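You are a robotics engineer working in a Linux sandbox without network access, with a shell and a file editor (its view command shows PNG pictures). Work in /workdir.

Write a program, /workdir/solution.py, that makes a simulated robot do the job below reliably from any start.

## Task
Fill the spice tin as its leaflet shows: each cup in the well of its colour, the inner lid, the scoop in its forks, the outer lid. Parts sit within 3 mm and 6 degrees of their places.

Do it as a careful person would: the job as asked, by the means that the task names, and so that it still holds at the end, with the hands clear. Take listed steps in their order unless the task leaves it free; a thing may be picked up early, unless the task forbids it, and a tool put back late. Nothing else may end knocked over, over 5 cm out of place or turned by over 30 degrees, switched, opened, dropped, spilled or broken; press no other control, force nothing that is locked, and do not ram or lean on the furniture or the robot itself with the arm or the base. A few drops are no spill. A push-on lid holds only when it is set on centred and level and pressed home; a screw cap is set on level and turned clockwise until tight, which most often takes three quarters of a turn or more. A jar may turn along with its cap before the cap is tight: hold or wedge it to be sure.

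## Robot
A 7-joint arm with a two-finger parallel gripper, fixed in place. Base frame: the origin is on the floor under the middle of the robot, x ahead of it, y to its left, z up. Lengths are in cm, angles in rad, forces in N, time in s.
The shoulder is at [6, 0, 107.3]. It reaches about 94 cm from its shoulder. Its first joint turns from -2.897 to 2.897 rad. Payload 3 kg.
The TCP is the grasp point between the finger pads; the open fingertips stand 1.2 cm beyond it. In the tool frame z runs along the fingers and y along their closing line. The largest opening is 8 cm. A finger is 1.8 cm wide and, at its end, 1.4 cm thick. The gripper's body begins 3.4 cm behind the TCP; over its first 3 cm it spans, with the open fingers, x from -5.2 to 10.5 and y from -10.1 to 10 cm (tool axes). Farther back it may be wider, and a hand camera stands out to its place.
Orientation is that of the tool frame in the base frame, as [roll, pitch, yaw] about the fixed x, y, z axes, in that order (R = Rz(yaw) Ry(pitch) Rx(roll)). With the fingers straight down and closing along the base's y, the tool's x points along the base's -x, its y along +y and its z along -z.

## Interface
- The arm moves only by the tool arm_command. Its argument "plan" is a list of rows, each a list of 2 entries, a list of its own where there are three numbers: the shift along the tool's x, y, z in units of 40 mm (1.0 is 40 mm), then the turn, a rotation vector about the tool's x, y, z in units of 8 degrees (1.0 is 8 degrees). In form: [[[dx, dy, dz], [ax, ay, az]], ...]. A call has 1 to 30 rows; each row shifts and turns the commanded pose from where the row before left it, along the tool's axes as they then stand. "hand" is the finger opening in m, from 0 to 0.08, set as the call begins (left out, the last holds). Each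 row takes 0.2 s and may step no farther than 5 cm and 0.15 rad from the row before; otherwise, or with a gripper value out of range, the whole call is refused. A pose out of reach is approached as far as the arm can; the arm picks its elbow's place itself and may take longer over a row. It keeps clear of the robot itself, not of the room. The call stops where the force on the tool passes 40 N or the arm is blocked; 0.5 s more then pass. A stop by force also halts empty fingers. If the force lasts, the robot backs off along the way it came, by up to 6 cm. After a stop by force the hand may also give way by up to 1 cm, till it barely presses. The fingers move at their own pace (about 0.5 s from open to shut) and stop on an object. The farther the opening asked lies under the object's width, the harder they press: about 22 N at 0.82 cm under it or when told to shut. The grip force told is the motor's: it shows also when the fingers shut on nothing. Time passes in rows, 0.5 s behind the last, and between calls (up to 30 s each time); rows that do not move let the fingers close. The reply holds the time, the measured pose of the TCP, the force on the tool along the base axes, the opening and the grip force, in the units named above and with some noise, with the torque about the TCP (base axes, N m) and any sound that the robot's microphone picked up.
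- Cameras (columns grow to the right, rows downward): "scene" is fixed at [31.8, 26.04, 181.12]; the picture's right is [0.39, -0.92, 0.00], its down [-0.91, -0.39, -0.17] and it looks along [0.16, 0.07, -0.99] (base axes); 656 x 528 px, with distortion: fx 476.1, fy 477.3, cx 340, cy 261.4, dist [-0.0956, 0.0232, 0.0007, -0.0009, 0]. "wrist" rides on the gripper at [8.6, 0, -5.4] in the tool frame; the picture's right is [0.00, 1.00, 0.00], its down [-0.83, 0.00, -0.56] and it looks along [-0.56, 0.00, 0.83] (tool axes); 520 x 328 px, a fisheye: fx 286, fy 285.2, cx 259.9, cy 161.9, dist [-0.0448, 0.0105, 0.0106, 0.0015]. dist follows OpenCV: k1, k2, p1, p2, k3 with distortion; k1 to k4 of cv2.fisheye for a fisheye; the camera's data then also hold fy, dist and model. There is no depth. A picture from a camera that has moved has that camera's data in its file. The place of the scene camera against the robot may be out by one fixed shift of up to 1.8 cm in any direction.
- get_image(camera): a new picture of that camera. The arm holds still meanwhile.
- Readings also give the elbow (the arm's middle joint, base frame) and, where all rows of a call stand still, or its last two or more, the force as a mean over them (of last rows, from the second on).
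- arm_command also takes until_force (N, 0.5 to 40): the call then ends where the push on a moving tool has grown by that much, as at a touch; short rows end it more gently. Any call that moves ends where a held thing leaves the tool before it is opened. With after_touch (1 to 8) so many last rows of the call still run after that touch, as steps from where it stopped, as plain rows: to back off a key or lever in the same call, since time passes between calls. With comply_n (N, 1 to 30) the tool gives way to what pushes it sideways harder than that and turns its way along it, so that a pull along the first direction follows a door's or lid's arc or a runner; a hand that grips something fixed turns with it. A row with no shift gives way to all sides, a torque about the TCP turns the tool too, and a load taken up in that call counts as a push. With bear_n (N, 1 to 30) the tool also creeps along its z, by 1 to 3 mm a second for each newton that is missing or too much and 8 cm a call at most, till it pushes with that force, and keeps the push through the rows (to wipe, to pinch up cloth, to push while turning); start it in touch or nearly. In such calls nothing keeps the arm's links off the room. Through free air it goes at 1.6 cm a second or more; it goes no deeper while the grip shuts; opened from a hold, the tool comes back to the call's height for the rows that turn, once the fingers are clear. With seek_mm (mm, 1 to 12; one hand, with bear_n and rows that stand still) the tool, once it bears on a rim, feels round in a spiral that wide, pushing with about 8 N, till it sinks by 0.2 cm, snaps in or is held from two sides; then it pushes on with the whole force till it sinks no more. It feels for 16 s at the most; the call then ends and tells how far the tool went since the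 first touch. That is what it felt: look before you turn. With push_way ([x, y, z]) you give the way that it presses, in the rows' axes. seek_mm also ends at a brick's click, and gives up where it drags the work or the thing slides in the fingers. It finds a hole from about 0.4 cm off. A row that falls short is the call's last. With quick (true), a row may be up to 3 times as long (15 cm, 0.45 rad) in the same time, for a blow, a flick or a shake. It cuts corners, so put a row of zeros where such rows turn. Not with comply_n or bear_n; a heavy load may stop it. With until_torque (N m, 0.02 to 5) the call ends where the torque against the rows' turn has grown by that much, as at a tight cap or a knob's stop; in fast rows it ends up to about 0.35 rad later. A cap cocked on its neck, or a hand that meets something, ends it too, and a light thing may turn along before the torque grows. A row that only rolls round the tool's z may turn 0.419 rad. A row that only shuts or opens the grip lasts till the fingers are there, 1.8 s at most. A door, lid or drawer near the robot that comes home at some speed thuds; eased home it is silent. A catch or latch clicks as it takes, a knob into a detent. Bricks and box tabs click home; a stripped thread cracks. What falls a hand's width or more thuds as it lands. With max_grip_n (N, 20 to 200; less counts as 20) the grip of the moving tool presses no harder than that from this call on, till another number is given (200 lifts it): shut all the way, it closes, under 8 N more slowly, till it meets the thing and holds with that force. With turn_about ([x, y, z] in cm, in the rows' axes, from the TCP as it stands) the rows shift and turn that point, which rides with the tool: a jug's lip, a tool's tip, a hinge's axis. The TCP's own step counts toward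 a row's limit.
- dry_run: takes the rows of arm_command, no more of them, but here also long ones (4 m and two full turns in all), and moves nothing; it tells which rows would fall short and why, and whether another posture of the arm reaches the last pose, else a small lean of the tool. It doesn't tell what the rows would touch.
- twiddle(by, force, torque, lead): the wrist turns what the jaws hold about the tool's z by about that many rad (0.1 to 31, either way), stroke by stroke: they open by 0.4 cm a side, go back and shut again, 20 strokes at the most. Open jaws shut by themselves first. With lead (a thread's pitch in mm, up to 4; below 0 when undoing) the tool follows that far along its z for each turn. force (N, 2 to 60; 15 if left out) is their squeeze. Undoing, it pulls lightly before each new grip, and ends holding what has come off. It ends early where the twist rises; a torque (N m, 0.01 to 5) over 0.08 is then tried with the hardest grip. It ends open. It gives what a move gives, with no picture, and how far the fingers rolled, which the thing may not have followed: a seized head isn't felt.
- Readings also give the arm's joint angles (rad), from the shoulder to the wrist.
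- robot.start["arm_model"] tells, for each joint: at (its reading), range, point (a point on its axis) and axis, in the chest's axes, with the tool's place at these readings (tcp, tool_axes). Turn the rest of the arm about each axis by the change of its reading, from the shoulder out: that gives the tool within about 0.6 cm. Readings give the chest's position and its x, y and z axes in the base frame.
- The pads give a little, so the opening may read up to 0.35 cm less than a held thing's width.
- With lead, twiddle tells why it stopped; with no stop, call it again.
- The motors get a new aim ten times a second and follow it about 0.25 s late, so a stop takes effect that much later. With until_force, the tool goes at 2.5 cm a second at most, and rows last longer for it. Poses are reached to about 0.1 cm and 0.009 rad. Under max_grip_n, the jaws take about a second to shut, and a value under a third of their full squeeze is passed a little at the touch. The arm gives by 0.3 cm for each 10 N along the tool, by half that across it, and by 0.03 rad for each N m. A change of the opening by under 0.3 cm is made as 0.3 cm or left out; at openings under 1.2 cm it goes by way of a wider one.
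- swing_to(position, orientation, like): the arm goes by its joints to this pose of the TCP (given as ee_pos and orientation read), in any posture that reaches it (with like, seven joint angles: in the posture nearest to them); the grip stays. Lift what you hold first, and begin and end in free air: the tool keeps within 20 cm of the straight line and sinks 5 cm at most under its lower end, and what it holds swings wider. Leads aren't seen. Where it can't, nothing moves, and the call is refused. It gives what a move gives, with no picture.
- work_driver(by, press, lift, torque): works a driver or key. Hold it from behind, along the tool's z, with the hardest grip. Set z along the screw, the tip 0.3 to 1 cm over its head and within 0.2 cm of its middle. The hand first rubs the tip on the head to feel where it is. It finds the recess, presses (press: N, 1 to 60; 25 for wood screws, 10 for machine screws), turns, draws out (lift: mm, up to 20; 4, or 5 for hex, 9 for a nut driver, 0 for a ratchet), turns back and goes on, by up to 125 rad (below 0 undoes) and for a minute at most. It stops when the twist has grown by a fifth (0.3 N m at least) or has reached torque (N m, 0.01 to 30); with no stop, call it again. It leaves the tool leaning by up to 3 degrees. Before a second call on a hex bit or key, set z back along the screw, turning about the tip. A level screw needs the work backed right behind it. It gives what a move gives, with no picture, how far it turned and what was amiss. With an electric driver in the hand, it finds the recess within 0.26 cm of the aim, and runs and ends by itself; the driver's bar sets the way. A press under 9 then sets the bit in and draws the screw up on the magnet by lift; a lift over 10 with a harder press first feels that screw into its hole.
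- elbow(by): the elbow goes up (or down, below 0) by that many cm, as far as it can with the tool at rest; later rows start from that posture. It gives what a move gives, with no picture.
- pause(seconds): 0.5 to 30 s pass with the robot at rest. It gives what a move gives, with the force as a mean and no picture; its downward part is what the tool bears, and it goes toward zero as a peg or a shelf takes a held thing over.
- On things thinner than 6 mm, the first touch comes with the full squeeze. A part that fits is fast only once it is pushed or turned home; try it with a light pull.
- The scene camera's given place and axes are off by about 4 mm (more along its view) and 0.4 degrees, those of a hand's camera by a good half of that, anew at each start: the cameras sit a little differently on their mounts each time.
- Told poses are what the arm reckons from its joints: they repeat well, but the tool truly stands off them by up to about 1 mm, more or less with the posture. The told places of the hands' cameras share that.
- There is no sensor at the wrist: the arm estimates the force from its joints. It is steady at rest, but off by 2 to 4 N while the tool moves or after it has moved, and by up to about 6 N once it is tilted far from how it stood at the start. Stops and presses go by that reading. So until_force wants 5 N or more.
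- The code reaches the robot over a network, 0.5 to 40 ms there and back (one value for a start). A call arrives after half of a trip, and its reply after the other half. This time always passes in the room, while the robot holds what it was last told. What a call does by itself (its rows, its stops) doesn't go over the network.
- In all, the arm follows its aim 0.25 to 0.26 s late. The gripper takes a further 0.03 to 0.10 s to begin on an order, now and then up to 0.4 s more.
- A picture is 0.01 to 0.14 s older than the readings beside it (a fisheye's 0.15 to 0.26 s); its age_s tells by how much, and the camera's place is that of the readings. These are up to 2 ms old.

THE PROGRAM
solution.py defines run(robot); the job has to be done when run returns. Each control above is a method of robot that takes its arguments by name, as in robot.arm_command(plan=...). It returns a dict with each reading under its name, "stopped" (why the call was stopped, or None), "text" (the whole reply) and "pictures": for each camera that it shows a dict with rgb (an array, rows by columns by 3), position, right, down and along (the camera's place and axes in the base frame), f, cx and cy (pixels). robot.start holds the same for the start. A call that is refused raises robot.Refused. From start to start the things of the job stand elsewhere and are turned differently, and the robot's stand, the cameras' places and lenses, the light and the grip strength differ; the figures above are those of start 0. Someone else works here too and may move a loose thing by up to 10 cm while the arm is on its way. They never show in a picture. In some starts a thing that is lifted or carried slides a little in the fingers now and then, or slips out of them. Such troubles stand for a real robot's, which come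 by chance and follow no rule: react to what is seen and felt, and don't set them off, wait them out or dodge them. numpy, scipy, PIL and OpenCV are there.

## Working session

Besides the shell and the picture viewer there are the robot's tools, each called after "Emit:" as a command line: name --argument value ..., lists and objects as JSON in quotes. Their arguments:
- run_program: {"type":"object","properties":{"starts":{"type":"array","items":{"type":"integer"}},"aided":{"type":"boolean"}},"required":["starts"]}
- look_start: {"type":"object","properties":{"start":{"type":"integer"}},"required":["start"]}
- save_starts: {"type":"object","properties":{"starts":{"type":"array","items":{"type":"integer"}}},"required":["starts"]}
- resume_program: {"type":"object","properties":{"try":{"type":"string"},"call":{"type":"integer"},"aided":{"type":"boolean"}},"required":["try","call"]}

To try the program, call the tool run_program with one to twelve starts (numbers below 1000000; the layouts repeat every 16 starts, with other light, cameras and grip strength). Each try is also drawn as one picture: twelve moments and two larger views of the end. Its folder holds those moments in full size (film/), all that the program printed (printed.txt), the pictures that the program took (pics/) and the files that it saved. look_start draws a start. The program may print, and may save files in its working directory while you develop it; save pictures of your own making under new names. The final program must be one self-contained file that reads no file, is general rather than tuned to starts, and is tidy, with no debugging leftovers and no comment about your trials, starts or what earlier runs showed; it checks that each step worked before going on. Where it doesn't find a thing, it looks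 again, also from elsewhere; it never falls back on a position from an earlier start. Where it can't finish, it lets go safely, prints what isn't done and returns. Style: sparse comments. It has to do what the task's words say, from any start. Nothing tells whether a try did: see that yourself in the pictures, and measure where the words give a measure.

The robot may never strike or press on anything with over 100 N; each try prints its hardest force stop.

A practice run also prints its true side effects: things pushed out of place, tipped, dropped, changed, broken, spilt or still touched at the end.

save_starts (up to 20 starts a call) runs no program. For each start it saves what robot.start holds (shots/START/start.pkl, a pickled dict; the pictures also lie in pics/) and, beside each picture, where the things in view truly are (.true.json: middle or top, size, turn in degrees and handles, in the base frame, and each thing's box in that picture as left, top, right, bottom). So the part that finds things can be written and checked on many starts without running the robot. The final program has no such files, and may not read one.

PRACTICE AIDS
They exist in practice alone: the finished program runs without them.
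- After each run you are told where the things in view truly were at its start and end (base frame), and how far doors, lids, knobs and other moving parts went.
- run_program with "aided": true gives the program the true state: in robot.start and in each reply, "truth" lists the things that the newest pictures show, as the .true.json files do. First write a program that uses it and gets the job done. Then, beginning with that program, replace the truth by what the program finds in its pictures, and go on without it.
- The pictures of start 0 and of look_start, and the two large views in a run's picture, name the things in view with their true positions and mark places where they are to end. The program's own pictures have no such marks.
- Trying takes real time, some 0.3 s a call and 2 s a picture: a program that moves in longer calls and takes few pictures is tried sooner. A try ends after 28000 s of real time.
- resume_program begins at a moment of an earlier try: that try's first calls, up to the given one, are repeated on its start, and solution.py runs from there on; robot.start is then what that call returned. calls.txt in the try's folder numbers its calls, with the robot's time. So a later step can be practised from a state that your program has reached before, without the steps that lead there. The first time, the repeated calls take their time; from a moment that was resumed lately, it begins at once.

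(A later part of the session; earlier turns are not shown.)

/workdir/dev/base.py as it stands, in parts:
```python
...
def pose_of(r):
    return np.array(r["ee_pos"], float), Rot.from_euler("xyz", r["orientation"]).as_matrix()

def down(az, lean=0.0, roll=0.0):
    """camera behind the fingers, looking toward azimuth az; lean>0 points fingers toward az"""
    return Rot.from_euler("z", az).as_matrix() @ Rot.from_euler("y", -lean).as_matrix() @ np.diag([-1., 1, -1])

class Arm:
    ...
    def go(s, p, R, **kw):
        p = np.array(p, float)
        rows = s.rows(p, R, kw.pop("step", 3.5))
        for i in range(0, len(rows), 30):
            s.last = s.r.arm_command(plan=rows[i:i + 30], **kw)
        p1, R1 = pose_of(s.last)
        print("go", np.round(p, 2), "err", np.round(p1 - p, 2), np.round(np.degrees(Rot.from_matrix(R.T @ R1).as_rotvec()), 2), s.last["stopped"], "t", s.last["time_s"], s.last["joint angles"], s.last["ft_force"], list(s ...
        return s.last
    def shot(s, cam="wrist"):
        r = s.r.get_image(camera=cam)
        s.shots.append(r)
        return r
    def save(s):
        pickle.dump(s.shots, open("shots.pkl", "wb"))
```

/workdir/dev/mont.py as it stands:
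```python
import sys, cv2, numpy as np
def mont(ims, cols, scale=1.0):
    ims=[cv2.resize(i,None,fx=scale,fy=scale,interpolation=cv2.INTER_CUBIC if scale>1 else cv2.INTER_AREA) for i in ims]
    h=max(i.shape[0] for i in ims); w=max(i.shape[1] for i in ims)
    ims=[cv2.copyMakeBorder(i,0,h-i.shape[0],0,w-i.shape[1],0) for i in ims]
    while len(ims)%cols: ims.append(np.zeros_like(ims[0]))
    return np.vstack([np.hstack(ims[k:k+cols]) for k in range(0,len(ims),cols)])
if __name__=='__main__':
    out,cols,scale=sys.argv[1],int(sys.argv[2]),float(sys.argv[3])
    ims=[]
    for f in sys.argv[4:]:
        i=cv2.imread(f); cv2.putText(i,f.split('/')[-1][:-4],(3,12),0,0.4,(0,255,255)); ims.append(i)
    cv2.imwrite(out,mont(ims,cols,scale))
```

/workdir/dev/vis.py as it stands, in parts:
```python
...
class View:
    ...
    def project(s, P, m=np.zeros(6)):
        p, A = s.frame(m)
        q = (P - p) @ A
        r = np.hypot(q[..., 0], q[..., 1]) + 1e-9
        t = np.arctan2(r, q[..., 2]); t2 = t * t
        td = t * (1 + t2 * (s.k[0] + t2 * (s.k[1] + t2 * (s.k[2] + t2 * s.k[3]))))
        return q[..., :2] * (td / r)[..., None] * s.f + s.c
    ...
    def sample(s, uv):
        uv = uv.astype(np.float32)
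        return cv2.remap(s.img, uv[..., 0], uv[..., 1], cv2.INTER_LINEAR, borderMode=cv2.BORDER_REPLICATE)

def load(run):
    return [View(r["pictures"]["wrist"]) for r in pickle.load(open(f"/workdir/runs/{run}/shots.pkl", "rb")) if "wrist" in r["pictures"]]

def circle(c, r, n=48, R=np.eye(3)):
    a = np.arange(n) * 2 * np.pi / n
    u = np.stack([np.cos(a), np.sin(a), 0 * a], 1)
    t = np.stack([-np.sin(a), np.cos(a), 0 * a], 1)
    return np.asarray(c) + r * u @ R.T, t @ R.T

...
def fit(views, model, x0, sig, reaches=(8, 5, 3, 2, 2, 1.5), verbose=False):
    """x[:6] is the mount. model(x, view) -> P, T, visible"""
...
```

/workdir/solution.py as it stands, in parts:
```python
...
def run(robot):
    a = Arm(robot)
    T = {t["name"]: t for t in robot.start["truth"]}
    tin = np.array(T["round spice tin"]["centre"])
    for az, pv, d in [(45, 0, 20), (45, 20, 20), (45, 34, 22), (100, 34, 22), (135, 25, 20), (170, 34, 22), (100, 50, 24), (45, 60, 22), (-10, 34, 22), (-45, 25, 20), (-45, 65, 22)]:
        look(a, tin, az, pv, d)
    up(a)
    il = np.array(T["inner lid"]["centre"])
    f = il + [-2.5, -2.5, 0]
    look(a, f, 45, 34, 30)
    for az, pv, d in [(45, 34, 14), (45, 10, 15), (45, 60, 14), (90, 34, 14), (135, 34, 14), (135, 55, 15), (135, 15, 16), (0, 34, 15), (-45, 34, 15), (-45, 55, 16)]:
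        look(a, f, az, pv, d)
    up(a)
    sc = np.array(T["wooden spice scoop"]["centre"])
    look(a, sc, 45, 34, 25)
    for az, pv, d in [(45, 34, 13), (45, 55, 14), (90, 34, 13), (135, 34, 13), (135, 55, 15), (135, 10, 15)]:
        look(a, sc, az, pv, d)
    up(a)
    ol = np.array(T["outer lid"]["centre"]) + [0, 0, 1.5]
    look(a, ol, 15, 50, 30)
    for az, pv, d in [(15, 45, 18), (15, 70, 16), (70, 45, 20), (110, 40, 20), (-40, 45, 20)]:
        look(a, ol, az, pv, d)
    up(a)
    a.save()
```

View /tmp/a.png

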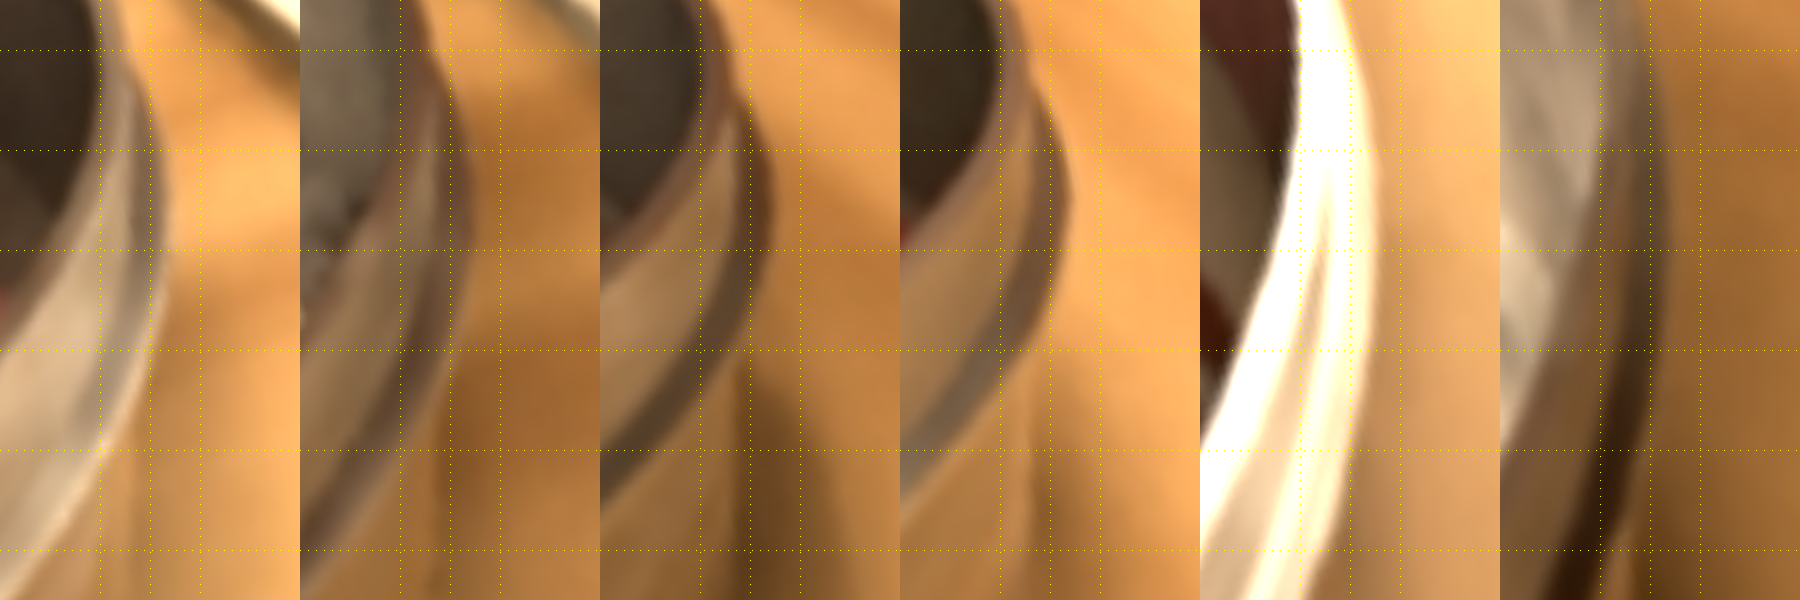

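```bash
cd /workdir/dev && cat > m3.py <<'EOF'
from vis import *
from mont import mont
V = load("004_start14"); m = np.load("/tmp/x14.npy")[:6]
def Rz(a): return Rot.from_euler('z', a).as_matrix()
def lid(x, v):
    P, T = circle(x[6:9], x[9], 96)
    return P, T, np.ones(96, bool)
x, e = fit(V[11:22], lid, [*m, 36.75, 64.2, 75.6, 8.75], [1e-4]*6+[1]*4, verbose=True); xl = x
def ol(x, v):
    P, T = circle(x[6:9], x[9], 96); P2, T2 = circle([*x[6:8], x[10]], x[11], 96)
    return np.vstack([P,P2]), np.vstack([T,T2]), np.ones(192, bool)
x, e = fit(V[29:], ol, [*m, 76.5, 28, 78.7, 9.2, 78.8, 6.3], [1e-4]*6+[1]*6, verbose=True, reaches=(8,8,5,3,2,2,1.5)); xo=x
def ortho(v, o, ex, ey, w, h, s=0.01, grid=0.5, gain=1.2):
    a, b = np.meshgrid(np.arange(-w, w, s), np.arange(h, -h, -s))
    P = np.array(o) + a[..., None] * ex + b[..., None] * ey
    im = np.clip(v.sample(v.project(P, m))[..., ::-1] * gain, 0, 255).astype(np.uint8).copy()
    for g in np.arange(-10, 10, grid):
        c = (0, 0, 255) if abs(g) < 1e-6 else (255, 255, 0) if abs(g-round(g))<1e-6 else (160,160,0)
        if abs(g) < w: im[::6, int(round((g + w) / s))] = c
        if abs(g) < h: im[int(round((h - g) / s)), ::6] = c
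    return im
if __name__=="__main__":
    R = Rz(np.radians(-44)); ex, ey, ez = R.T
    c = xl[6:9]
    ims = [ortho(V[i], c + R @ [-1.5, -4.4, z], ex, ey, 3, 2.2) for i in (13, 18) for z in (0, 0.4, 0.9)]
    ims += [ortho(V[i], c + R @ [xx, -4.4, 0], ey, ez, 3, 2.2) for i,xx in ((17,-0.2),(17,-2.8),(21,-0.2))]
    cv2.imwrite("/tmp/a.png", mont(ims, 3))
    s = np.array([28.95, 55.85, 75.9])
    ims = [ortho(V[i], s + [0,0,z], ex, ey, 4.2, 2.0) for i,z in ((28,0),(28,0.55),(23,0),(23,0.55))]
    ims += [ortho(V[i], s, ex, ez, 4.2, 2.0) for i in (24,14)]
    cv2.imwrite("/tmp/b.png", mont(ims, 2))
    ims=[]
    for i,cc in ((14,c),(17,c),(21,c),(31,xo[6:9]),(30,xo[6:9]),(7,xo[6:9])):
        d = cc - V[i].pos; d[2]=0; d/=np.linalg.norm(d)
        ims.append(ortho(V[i], cc, np.array([d[1],-d[0],0]), ez, 2.5, 3.2, gain=2))
    cv2.imwrite("/tmp/c.png", mont(ims, 3))
EOF
python3 m3.py
```

```text
8 937 0.319 [-0.115  0.305  0.256 -0.     0.006 -0.003 36.74  64.273 75.501  8.787]
5 933 0.297 [-0.115  0.305  0.256 -0.     0.006 -0.003 36.738 64.272 75.505  8.784]
3 931 0.289 [-0.115  0.305  0.256 -0.     0.006 -0.003 36.737 64.272 75.511  8.779]
2 927 0.286 [-0.115  0.305  0.256 -0.     0.006 -0.003 36.736 64.268 75.518  8.774]
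2 926 0.279 [-0.115  0.305  0.256 -0.     0.006 -0.003 36.734 64.268 75.52   8.773]
1.5 922 0.272 [-0.115  0.305  0.256 -0.     0.006 -0.003 36.734 64.266 75.521  8.771]
8 1094 0.375 [-0.115  0.305  0.256 -0.     0.006 -0.003 76.417 27.94  78.493  9.212 78.359  6.539]
8 1128 0.389 [-0.115  0.305  0.256 -0.     0.006 -0.003 76.413 27.935 78.493  9.214 78.357  6.552]
5 1123 0.382 [-0.115  0.305  0.256 -0.     0.006 -0.003 76.412 27.937 78.491  9.214 78.348  6.55 ]
3 1113 0.34 [-0.115  0.305  0.256 -0.     0.006 -0.003 76.413 27.94  78.488  9.215 78.326  6.547]
2 1087 0.287 [-0.115  0.305  0.256 -0.     0.006 -0.003 76.414 27.942 78.486  9.215 78.305  6.544]
2 1091 0.285 [-0.115  0.305  0.256 -0.     0.006 -0.003 76.415 27.942 78.485  9.216 78.301  6.544]
1.5 1065 0.269 [-0.115  0.305  0.256 -0.     0.006 -0.003 76.415 27.943 78.484  9.216 78.295  6.544]
```

View /tmp/a.png

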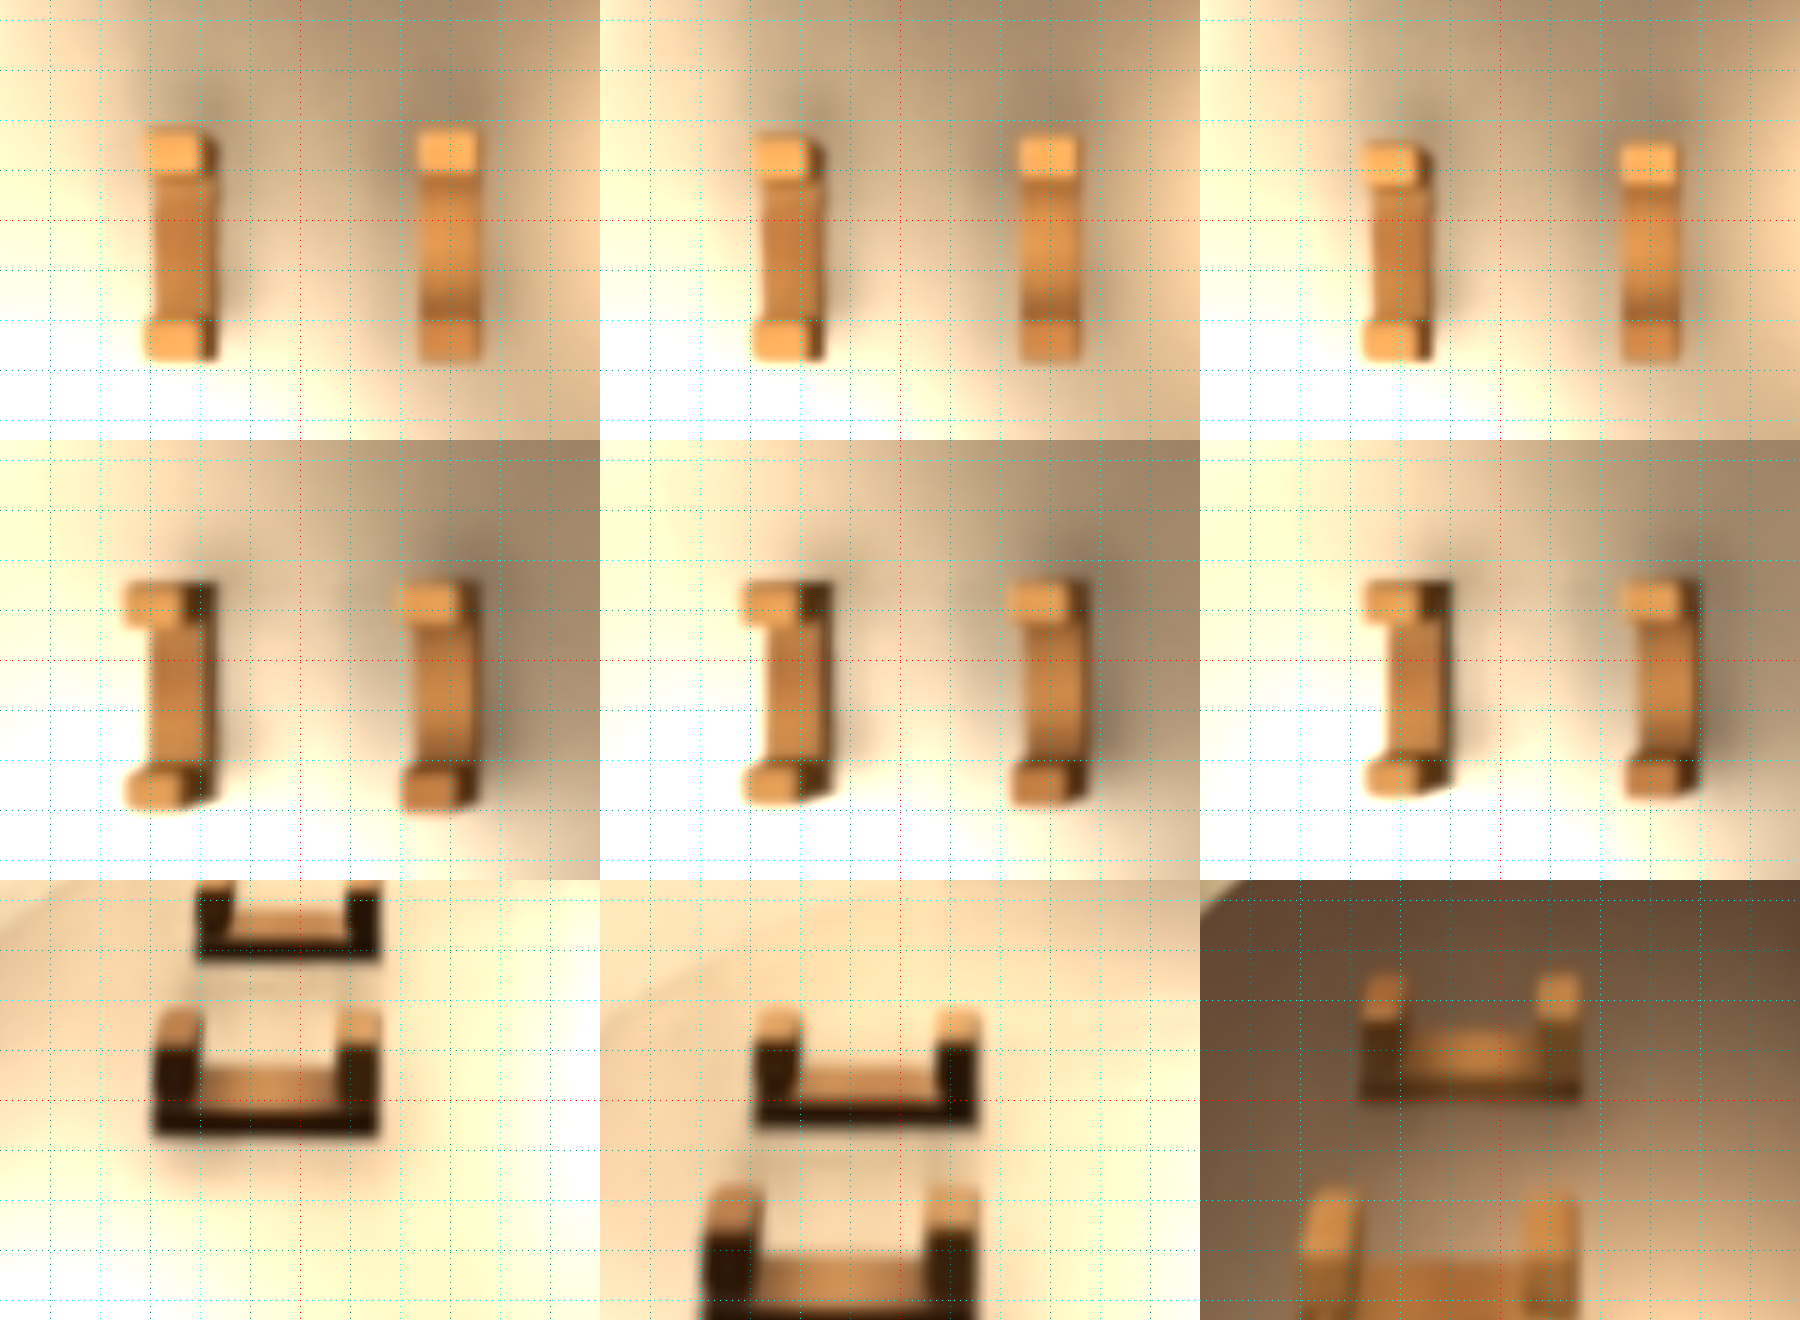

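View /tmp/b.png

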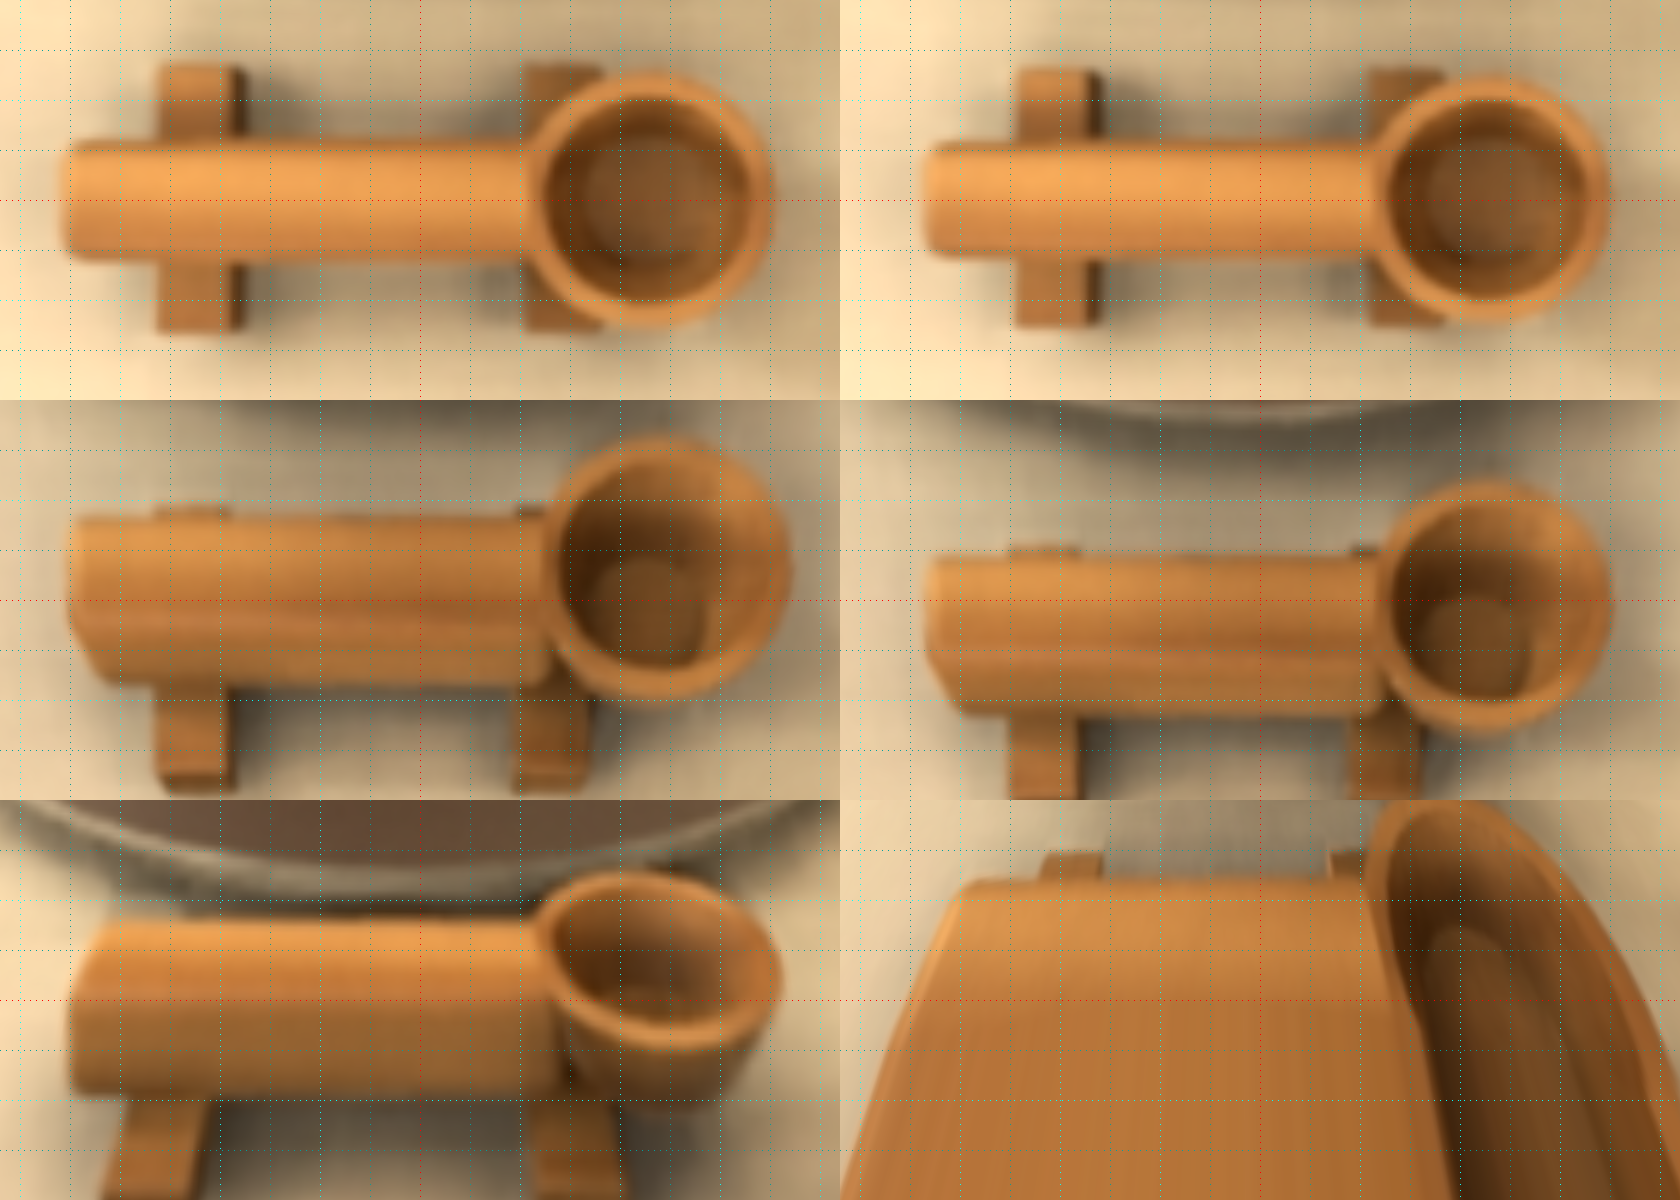

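View /tmp/c.png

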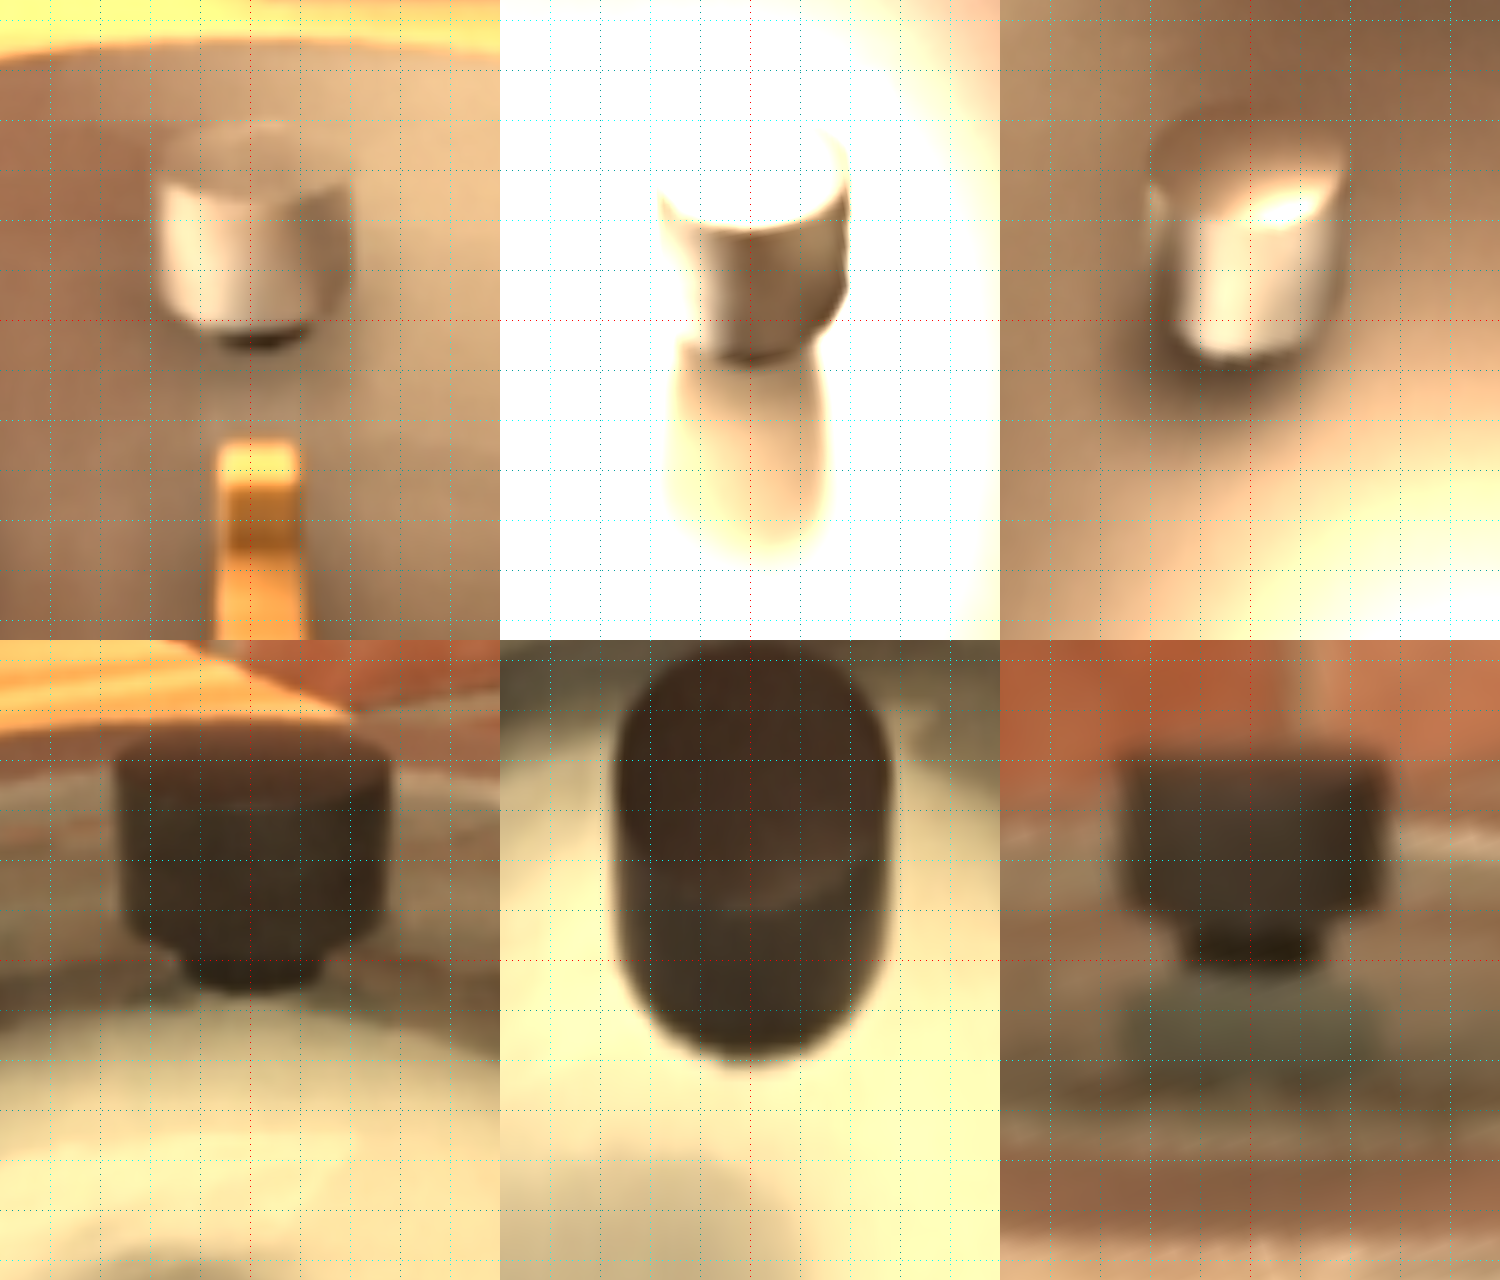

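```bash
cd /workdir && cat dev/base.py > solution.py && cat >> solution.py <<'EOF'

def rep(a, tag, ref=None):
    r = a.last
    p, R = pose_of(r)
    print(tag, "t", r["time_s"], np.round(p - ref, 3) if ref is not None else p, r["orientation"], "F", r["ft_force"], "gap", r["finger_gap"], r["finger_force"], r["stopped"])

def run(robot):
    a = Arm(robot)
    T = {t["name"]: t for t in robot.start["truth"]}
    Z = [[0, 0, 0], [0, 0, 0]]
    tin = np.array(T["round spice tin"]["centre"])
    R = down(np.radians(45))
    ref = np.array([tin[0], tin[1], 90.])
    a.go(ref, R)
    for i in range(3):
        a.last = robot.arm_command(plan=[Z]); rep(a, "zero", ref)
    a.last = robot.pause(seconds=2); rep(a, "pause", ref)
    for d in (0.03, 0.03, 0.03, 0.03, -0.03, -0.03, -0.03, -0.03, 0.1, 0.1, -0.1, -0.1):
        a.last = robot.arm_command(plan=[[list(R.T @ [d / 4, 0, 0]), [0, 0, 0]]]); rep(a, f"dx {d}", ref)
    for i in range(3):
        a.go(ref, R)
    for i in range(4):
        a.last = robot.arm_command(plan=[[[0, 0, 0.25], [0, 0, 0]]] * 2); rep(a, "down2", ref)
    for i in range(4):
        a.last = robot.arm_command(plan=[[[0, 0, -0.25], [0, 0, 0]]] * 2); rep(a, "up2", ref)
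    a.last = robot.elbow(by=20); rep(a, "elbow", ref); print(a.last["text"])
    for g in (0.0, 0.02, 0.05, 0.08):
        a.last = robot.arm_command(plan=[Z], hand=g); rep(a, f"hand {g}", ref)
        a.last = robot.pause(seconds=0.5); rep(a, f"hand {g}", ref)
        a.shot()
    print(robot.dry_run(plan=[[[-10, 0, 0], [0, 0, 0]]]))
    cu = np.array(T["turmeric cup"]["centre"])
    R = down(np.radians(20))
    a.go(cu + [0, 0, 12], R); a.go(cu + [0, 0, 12], R); a.shot()
    a.go(cu + [0, 0, 5], R, hand=0.062); a.go(cu + [0, 0, 5], R); a.shot()
    a.go(cu + [0, 0, 1.8], R, step=1); rep(a, "at")
    a.last = robot.arm_command(plan=[Z], hand=0.0); rep(a, "shut"); a.shot()
    a.go(cu + [0, 0, 10], R, step=2); rep(a, "lifted"); a.shot()
    R = down(np.radians(45))
    w = np.array([tin[0], tin[1], 74.3 + 3.6])
    a.go(w + [0, 0, 9], R); a.go(w + [0, 0, 9], R); a.shot()
    a.go(w + [0, 0, 2], R); a.go(w + [0, 0, 2], R); a.go(w + [0, 0, 2], R); a.shot()
    a.go(w + [0, 0, -0.6], R, step=0.2, until_force=6); rep(a, "in"); print(a.last["text"]); a.shot()
    a.last = robot.arm_command(plan=[Z], hand=0.051); rep(a, "open"); a.shot()
    a.go(w + [0, 0, 10], R, step=2); r = a.shot()
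    print([t for t in r["truth"] if "turm" in t["name"] or "round" in t["name"]])
    a.save()
EOF
```

```text
(no output)
```

Emit:
run_program --starts '[14]' --aided true

```text
start 14: the program ran to its end; ended at 55 s after 66 calls; force stops 0; side effects: none; picture: runs/005_start14/film.png
truly, at the start (base frame, cm): round spice tin middle [52.1, 41.8, 76.4], turned -137.0 degrees; turmeric cup middle [52.3, 19.1, 76.6], turned 14.0 degrees; chilli cup middle [22.9, 49.9, 76.6], turned -44.0 degrees; cardamom cup middle [63.9, 4.1, 76.3], turned -168.0 degrees; salt cup middle [16.5, 58.3, 76.6], turned 146.0 degrees; cumin cup middle [62.1, 23.8, 76.6], turned -118.0 degrees; mustard seed cup middle [25.5, 41.5, 76.6], turned 103.0 degrees; rose petal cup middle [58.7, 11.8, 76.6], turned -40.0 degrees; inner lid middle [36.8, 64.3, 76.0], turned -44.0 degrees; wooden spice scoop middle [29.0, 55.9, 75.9], turned -44.0 degrees; outer lid middle [76.5, 28.0, 77.7], turned -47.0 degrees
truly, at the end (base frame, cm): round spice tin middle [52.1, 41.8, 76.4], turned -137.0 degrees; turmeric cup middle [52.0, 41.8, 76.2], turned 39.0 degrees; chilli cup middle [22.9, 49.9, 76.6], turned -44.0 degrees; cardamom cup middle [63.9, 4.1, 76.3], turned -168.0 degrees; salt cup middle [16.5, 58.3, 76.6], turned 146.0 degrees; cumin cup middle [62.1, 23.8, 76.6], turned -118.0 degrees; mustard seed cup middle [25.5, 41.5, 76.6], turned 103.0 degrees; rose petal cup middle [58.7, 11.8, 76.6], turned -40.0 degrees; inner lid middle [36.8, 64.3, 76.0], turned -44.0 degrees; wooden spice scoop middle [29.0, 55.9, 75.9], turned -44.0 degrees; outer lid middle [76.5, 28.0, 77.7], turned -47.0 degrees; spice board middle [31.6, 58.9, 74.7],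 turned -44.0 degrees; spice board middle [71.1, 22.9, 74.4], turned -47.0 degrees; spice tin leaflet middle [69.5, 67.3, 87.3], turned -45.0 degrees
.091, 2.402, 0.037, 0.522, 0.014] [0.1, 1.3, -0.3] []
lifted t 44.2 [52.29 19.04 86.5 ] [-3.14, 0.002, -2.791] F [0.1, 1.3, -0.3] gap 4.52 23.8 None
go [52.1 41.8 86.9] err [0.11 0.04 0.01] [-0.21 -0.11  0.1 ] None t 46.1 [0.658, 0.492, 0.082, 1.939, -0.054, 0.712, -0.012] [-0.8, -0.2, -0.4] []
go [52.1 41.8 86.9] err [-0.05 -0.01  0.02] [0.38 0.11 0.1 ] None t 46.8 [0.665, 0.489, 0.077, 1.943, -0.066, 0.714, -0.002] [-0.3, 0.6, -0.9] []
go [52.1 41.8 79.9] err [-0.06  0.06  0.02] [-0.09 -0.11  0.1 ] None t 48.0 [0.691, 0.63, 0.047, 1.925, -0.047, 0.586, -0.016] [-0.3, 1.0, 0.4] []
go [52.1 41.8 79.9] err [ 0.03 -0.12 -0.05] [-0.09  0.   -0.41] None t 48.7 [0.686, 0.63, 0.049, 1.927, -0.049, 0.586, -0.026] [-0.9, 0.7, -0.8] []
go [52.1 41.8 79.9] err [0.05 0.05 0.05] [-0.09 -0.    0.1 ] None t 49.4 [0.689, 0.63, 0.047, 1.922, -0.047, 0.592, -0.017] [-0.4, -0.1, -0.2] []
go [52.1 41.8 77.3] err [-0.07  0.02  0.69] [-0.09 -0.    0.1 ] stopped in row 13: the force on the tool changed by as much as was asked; the commanded pose now lies on the row's line, as far along as the tool got t 52.6 [0.691, 0.672, 0.047, 1.915, -0.051, 0.557, -0.014] [-1.1, 1.1, -0.6] []
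in t 52.6 [52.03 41.82 77.99] [3.14, 0.0, -2.358] F [-1.1, 1.1, -0.6] gap 4.52 24.1 stopped in row 13: the force on the tool changed by as much as was asked; the commanded pose now lies on the row's line, as far along as the tool got
time_s: 52.6
ee_pos: [52.03, 41.82, 77.99]
orientation: [3.14, 0.0, -2.358]
ft_force: [-1.1, 1.1, -0.6]
ft_torque: [0.03, 0.12, -0.08]
finger_gap: 4.52
finger_force: 24.1
joint angles: [0.691, 0.672, 0.047, 1.915, -0.051, 0.557, -0.014]
elbow: [25.9, 16.91, 126.89]
joints allow a turn about the tool's z of: [2.618, -4.189]
chest position: [-0.01, 0.01, 107.29]
chest axes: [[1.0, 0.0, 0.0], [0.0, 1.0, 0.0], [0.0, 0.0, 1.0]]
stopped in row 13: the force on the tool changed by as much as was asked; the commanded pose now lies on the row's line, as far along as the tool got
open t 53.8 [52.03 41.82 77.99] [3.14, 0.0, -2.358] F [-1.1, 1.0, -1.1] gap 5.1 0.2 None
go [52.1 41.8 87.9] err [-0.09 -0.01  0.02] [-0.09 -0.    0.1 ] None t 55.3 [0.675, 0.469, 0.065, 1.944, -0.042, 0.728, -0.019] [-0.7, 0.8, -0.7] []
[{'name': 'round spice tin', 'centre': [52.1, 41.8, 76.4], 'size': [18.4, 18.4, 4.8], 'yaw': -137.0, 'tilt': 0, 'foot_top_z': [74.0, 78.8]}, {'name': 'turmeric cup', 'centre': [52.0, 41.8, 76.2], 'size': [4.6, 4.6, 3.6], 'yaw': 39.0, 'tilt': 0, 'foot_top_z': [74.4, 78.0]}]
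```

```bash
cd /workdir/runs/005_start14; cat printed.txt | cut -c1-330; cd pics; F=($(ls *wrist.png)); python3 /workdir/dev/mont.py /tmp/a.png 3 1.2 ${F[@]:1:13}
```

```text
go [52.1 41.8 90. ] err [ 0.    0.   -0.06] [ 0.32 -0.   -0.07] None t 2.1 [0.668, 0.436, 0.073, 1.937, -0.052, 0.77, -0.016] [-1.0, 1.3, -0.6] []
zero t 2.9 [-0.02 -0.03 -0.02] [-3.136, 0.003, -2.356] F [-0.9, 0.3, -0.4] gap 7.99 0.0 None
zero t 3.6 [-0.01 -0.03 -0.02] [-3.136, 0.003, -2.356] F [-0.8, 0.2, -0.3] gap 7.99 0.0 None
zero t 4.3 [-0.02 -0.03 -0.02] [-3.136, 0.003, -2.356] F [-0.9, 0.3, -0.4] gap 7.99 0.1 None
pause t 6.8 [-0.01 -0.03 -0.02] [-3.136, 0.003, -2.356] F [-1.0, 0.2, -0.3] gap 7.99 0.1 None
dx 0.03 t 7.5 [-0.01 -0.03 -0.02] [-3.136, 0.003, -2.356] F [-1.0, 0.3, -0.4] gap 7.99 0.1 None
dx 0.03 t 8.2 [ 0.05  0.03 -0.02] [-3.136, 0.003, -2.356] F [-2.8, 1.3, 0.4] gap 7.99 0.0 None
dx 0.03 t 9.7 [ 0.11 -0.05 -0.01] [-3.136, 0.003, -2.356] F [-1.4, 1.6, 0.6] gap 7.99 0.0 None
dx 0.03 t 11.1 [ 0.11 -0.04  0.  ] [-3.136, 0.003, -2.356] F [-0.9, 1.0, 0.3] gap 7.99 0.2 None
dx -0.03 t 11.9 [ 0.11 -0.05 -0.01] [-3.136, 0.003, -2.356] F [-0.8, 1.1, 0.2] gap 7.99 0.0 None
dx -0.03 t 12.6 [ 0.11 -0.05  0.  ] [-3.136, 0.003, -2.356] F [-0.9, 1.1, 0.3] gap 7.99 0.1 None
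dx -0.03 t 13.3 [0.08 0.03 0.  ] [-3.136, 0.003, -2.356] F [-0.9, 1.9, 1.1] gap 7.99 0.0 None
dx -0.03 t 14.0 [ 0.08  0.02 -0.01] [-3.136, 0.003, -2.356] F [-1.0, 1.9, 1.0] gap 7.99 0.2 None
dx 0.1 t 14.7 [ 0.1  -0.02 -0.01] [-3.136, 0.003, -2.356] F [-1.2, 0.8, 0.5] gap 7.99 0.0 None
dx 0.1 t 15.4 [ 0.2  -0.02 -0.03] [-3.136, 0.003, -2.356] F [-1.4, 0.7, -0.1] gap 7.99 0.1 None
dx -0.1 t 16.2 [ 0.2  -0.02 -0.02] [-3.136, 0.003, -2.356] F [-1.1, 0.9, 0.1] gap 7.99 0.1 None
dx -0.1 t 16.9 [0.06 0.03 0.  ] [-3.136, 0.003, -2.356] F [-0.2, 0.8, -1.1] gap 7.99 0.1 None
go [52.1 41.8 90. ] err [-0.02 -0.03  0.01] [-0.32  0.11 -0.01] None t 17.7 [0.66, 0.435, 0.08, 1.937, -0.04, 0.773, -0.024] [0.3, 0.6, -0.6] []
go [52.1 41.8 90. ] err [-0.02 -0.03  0.01] [-0.32  0.11 -0.01] None t 18.4 [0.66, 0.435, 0.08, 1.937, -0.04, 0.775, -0.024] [0.2, 0.7, -0.6] []
go [52.1 41.8 90. ] err [ 0.08  0.04 -0.03] [ 0.32 -0.23 -0.01] None t 19.1 [0.667, 0.435, 0.075, 1.939, -0.052, 0.766, -0.014] [-0.4, 1.8, 1.0] []
down2 t 20.0 [ 0.08  0.05 -2.02] [-3.136, 0.004, -2.356] F [-0.5, 0.7, 0.5] gap 7.99 0.0 None
down2 t 20.9 [ 0.05  0.   -3.97] [-3.136, 0.004, -2.356] F [-0.4, 0.8, -1.0] gap 7.99 0.1 None
down2 t 21.8 [ 0.04  0.   -5.96] [-3.136, 0.004, -2.356] F [-0.2, 1.1, 0.2] gap 7.99 0.1 None
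down2 t 22.7 [ 0.03  0.01 -7.98] [-3.136, 0.004, -2.356] F [-0.4, 0.4, 0.9] gap 7.99 0.1 None
up2 t 23.8 [ 0.07  0.   -5.97] [-3.136, 0.005, -2.356] F [-0.2, 0.8, -0.1] gap 7.99 0.0 None
up2 t 24.7 [ 0.04 -0.01 -3.97] [-3.136, 0.004, -2.356] F [-1.0, 0.1, -1.0] gap 7.99 0.0 None
up2 t 25.6 [ 0.02  0.01 -2.  ] [-3.136, 0.004, -2.356] F [0.8, 1.4, -0.3] gap 7.99 0.0 None
up2 t 26.5 [0.03 0.01 0.01] [-3.136, 0.004, -2.356] F [0.3, 0.9, -0.8] gap 7.99 0.0 None
elbow t 27.3 [0.04 0.02 0.  ] [-3.136, 0.004, -2.356] F [0.3, 0.9, -0.6] gap 7.99 0.1 None
time_s: 27.3
ee_pos: [52.14, 41.82, 90.0]
orientation: [-3.136, 0.004, -2.356]
ft_force: [0.3, 0.9, -0.6]
ft_torque: [-0.06, 0.21, -0.13]
finger_gap: 7.99
finger_force: 0.1
joint angles: [0.658, 0.435, 0.084, 1.939, -0.058, 0.766, -0.009]
elbow: [21.98, 13.21, 132.51]
out of reach, approached as far as the arm can: row 1
chest position: [-0.01, 0.01, 107.29]
chest axes: [[1.0, 0.0, 0.0], [0.0, 1.0, 0.0], [0.0, 0.0, 1.0]]
hand 0.0 t 28.4 [0.04 0.02 0.  ] [-3.136, 0.004, -2.356] F [0.1, 0.8, -0.7] gap 0.0 18.1 None
hand 0.0 t 29.5 [0.04 0.02 0.  ] [-3.136, 0.004, -2.356] F [0.4, 0.9, -0.7] gap 0.0 18.2 None
hand 0.02 t 30.4 [0.04 0.02 0.  ] [-3.136, 0.004, -2.356] F [0.2, 0.9, -0.9] gap 2.01 0.1 None
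hand 0.02 t 31.4 [0.04 0.02 0.  ] [-3.136, 0.004, -2.356] F [0.2, 0.9, -0.6] gap 2.01 0.0 None
hand 0.05 t 32.3 [0.04 0.02 0.  ] [-3.136, 0.004, -2.356] F [0.2, 0.9, -0.7] gap 5.0 0.0 None
hand 0.05 t 33.3 [0.04 0.02 0.  ] [-3.136, 0.004, -2.356] F [0.2, 0.9, -0.7] gap 5.0 0.1 None
hand 0.08 t 34.2 [0.04 0.02 0.  ] [-3.136, 0.004, -2.356] F [0.2, 1.1, -0.8] gap 7.99 0.0 None
hand 0.08 t 35.2 [0.04 0.02 0.  ] [-3.136, 0.004, -2.356] F [0.3, 1.0, -0.7] gap 7.99 0.1 None
{'stopped': None, 'text': 'would fall short: row 1 (row 1: the arm is stretched; short by 21.6 cm and 0.0 rad; no clear posture reaches the last pose from here)', 'would fall short': 'row 1 (row 1: the arm is stretched; short by 21.6 cm and 0.0 rad; no clear posture reaches the last pose from here)', 'truth': [{'name': 'round sp
go [52.3 19.1 88.6] err [-0.06 -0.05  0.01] [0.09 0.11 0.14] None t 37.4 [0.452, 0.169, -0.059, 2.398, 0.016, 0.576, 0.035] [-1.2, 1.2, -0.5] []
go [52.3 19.1 88.6] err [0.01 0.11 0.04] [0.09 0.11 0.03] None t 38.1 [0.454, 0.171, -0.058, 2.395, 0.014, 0.578, 0.037] [-0.8, 1.3, -0.7] []
go [52.3 19.1 81.6] err [-0.03  0.   -0.06] [ 0.02 -0.34 -0.09] None t 39.2 [0.482, 0.346, -0.08, 2.391, 0.068, 0.401, -0.007] [-1.3, 0.6, 0.2] []
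go [52.3 19.1 81.6] err [0.04 0.03 0.07] [-0.38  0.4   0.03] None t 39.9 [0.473, 0.347, -0.073, 2.382, 0.079, 0.421, -0.017] [-0.4, 1.3, -0.1] []
go [52.3 19.1 78.4] err [ 0.   -0.03  0.02] [ 0.09 -0.11 -0.03] None t 41.3 [0.469, 0.433, -0.066, 2.372, 0.08, 0.337, -0.016] [0.0, 0.3, -0.3] []
at t 41.3 [52.3  19.07 78.42] [-3.14, 0.002, -2.792] F [0.0, 0.3, -0.3] gap 6.19 0.0 None
shut t 42.7 [52.3  19.08 78.43] [-3.14, 0.003, -2.792] F [0.2, 0.3, -0.4] gap 4.52 23.9 None
go [52.3 19.1 86.6] err [-0.01 -0.06 -0.1 ] [ 0.09 -0.11 -0.09] None t 44.2 [0.485, 0.218, -0.091, 2.402, 0.037, 0.522, 0.014] [0.1, 1.3, -0.3] []
lifted t 44.2 [52.29 19.04 86.5 ] [-3.14, 0.002, -2.791] F [0.1, 1.3, -0.3] gap 4.52 23.8 None
go [52.1 41.8 86.9] err [0.11 0.04 0.01] [-0.21 -0.11  0.1 ] None t 46.1 [0.658, 0.492, 0.082, 1.939, -0.054, 0.712, -0.012] [-0.8, -0.2, -0.4] []
go [52.1 41.8 86.9] err [-0.05 -0.01  0.02] [0.38 0.11 0.1 ] None t 46.8 [0.665, 0.489, 0.077, 1.943, -0.066, 0.714, -0.002] [-0.3, 0.6, -0.9] []
go [52.1 41.8 79.9] err [-0.06  0.06  0.02] [-0.09 -0.11  0.1 ] None t 48.0 [0.691, 0.63, 0.047, 1.925, -0.047, 0.586, -0.016] [-0.3, 1.0, 0.4] []
go [52.1 41.8 79.9] err [ 0.03 -0.12 -0.05] [-0.09  0.   -0.41] None t 48.7 [0.686, 0.63, 0.049, 1.927, -0.049, 0.586, -0.026] [-0.9, 0.7, -0.8] []
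go [52.1 41.8 79.9] err [0.05 0.05 0.05] [-0.09 -0.    0.1 ] None t 49.4 [0.689, 0.63, 0.047, 1.922, -0.047, 0.592, -0.017] [-0.4, -0.1, -0.2] []
go [52.1 41.8 77.3] err [-0.07  0.02  0.69] [-0.09 -0.    0.1 ] stopped in row 13: the force on the tool changed by as much as was asked; the commanded pose now lies on the row's line, as far along as the tool got t 52.6 [0.691, 0.672, 0.047, 1.915, -0.051, 0.557, -0.014] [-1.1, 1.1, -0.6] []
in t 52.6 [52.03 41.82 77.99] [3.14, 0.0, -2.358] F [-1.1, 1.1, -0.6] gap 4.52 24.1 stopped in row 13: the force on the tool changed by as much as was asked; the commanded pose now lies on the row's line, as far along as the tool got
time_s: 52.6
ee_pos: [52.03, 41.82, 77.99]
orientation: [3.14, 0.0, -2.358]
ft_force: [-1.1, 1.1, -0.6]
ft_torque: [0.03, 0.12, -0.08]
finger_gap: 4.52
finger_force: 24.1
joint angles: [0.691, 0.672, 0.047, 1.915, -0.051, 0.557, -0.014]
elbow: [25.9, 16.91, 126.89]
joints allow a turn about the tool's z of: [2.618, -4.189]
chest position: [-0.01, 0.01, 107.29]
chest axes: [[1.0, 0.0, 0.0], [0.0, 1.0, 0.0], [0.0, 0.0, 1.0]]
stopped in row 13: the force on the tool changed by as much as was asked; the commanded pose now lies on the row's line, as far along as the tool got
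open t 53.8 [52.03 41.82 77.99] [3.14, 0.0, -2.358] F [-1.1, 1.0, -1.1] gap 5.1 0.2 None
go [52.1 41.8 87.9] err [-0.09 -0.01  0.02] [-0.09 -0.    0.1 ] None t 55.3 [0.675, 0.469, 0.065, 1.944, -0.042, 0.728, -0.019] [-0.7, 0.8, -0.7] []
[{'name': 'round spice tin', 'centre': [52.1, 41.8, 76.4], 'size': [18.4, 18.4, 4.8], 'yaw': -137.0, 'tilt': 0, 'foot_top_z': [74.0, 78.8]}, {'name': 'turmeric cup', 'centre': [52.0, 41.8, 76.2], 'size': [4.6, 4.6, 3.6], 'yaw': 39.0, 'tilt': 0, 'foot_top_z': [74.4, 78.0]}]
```

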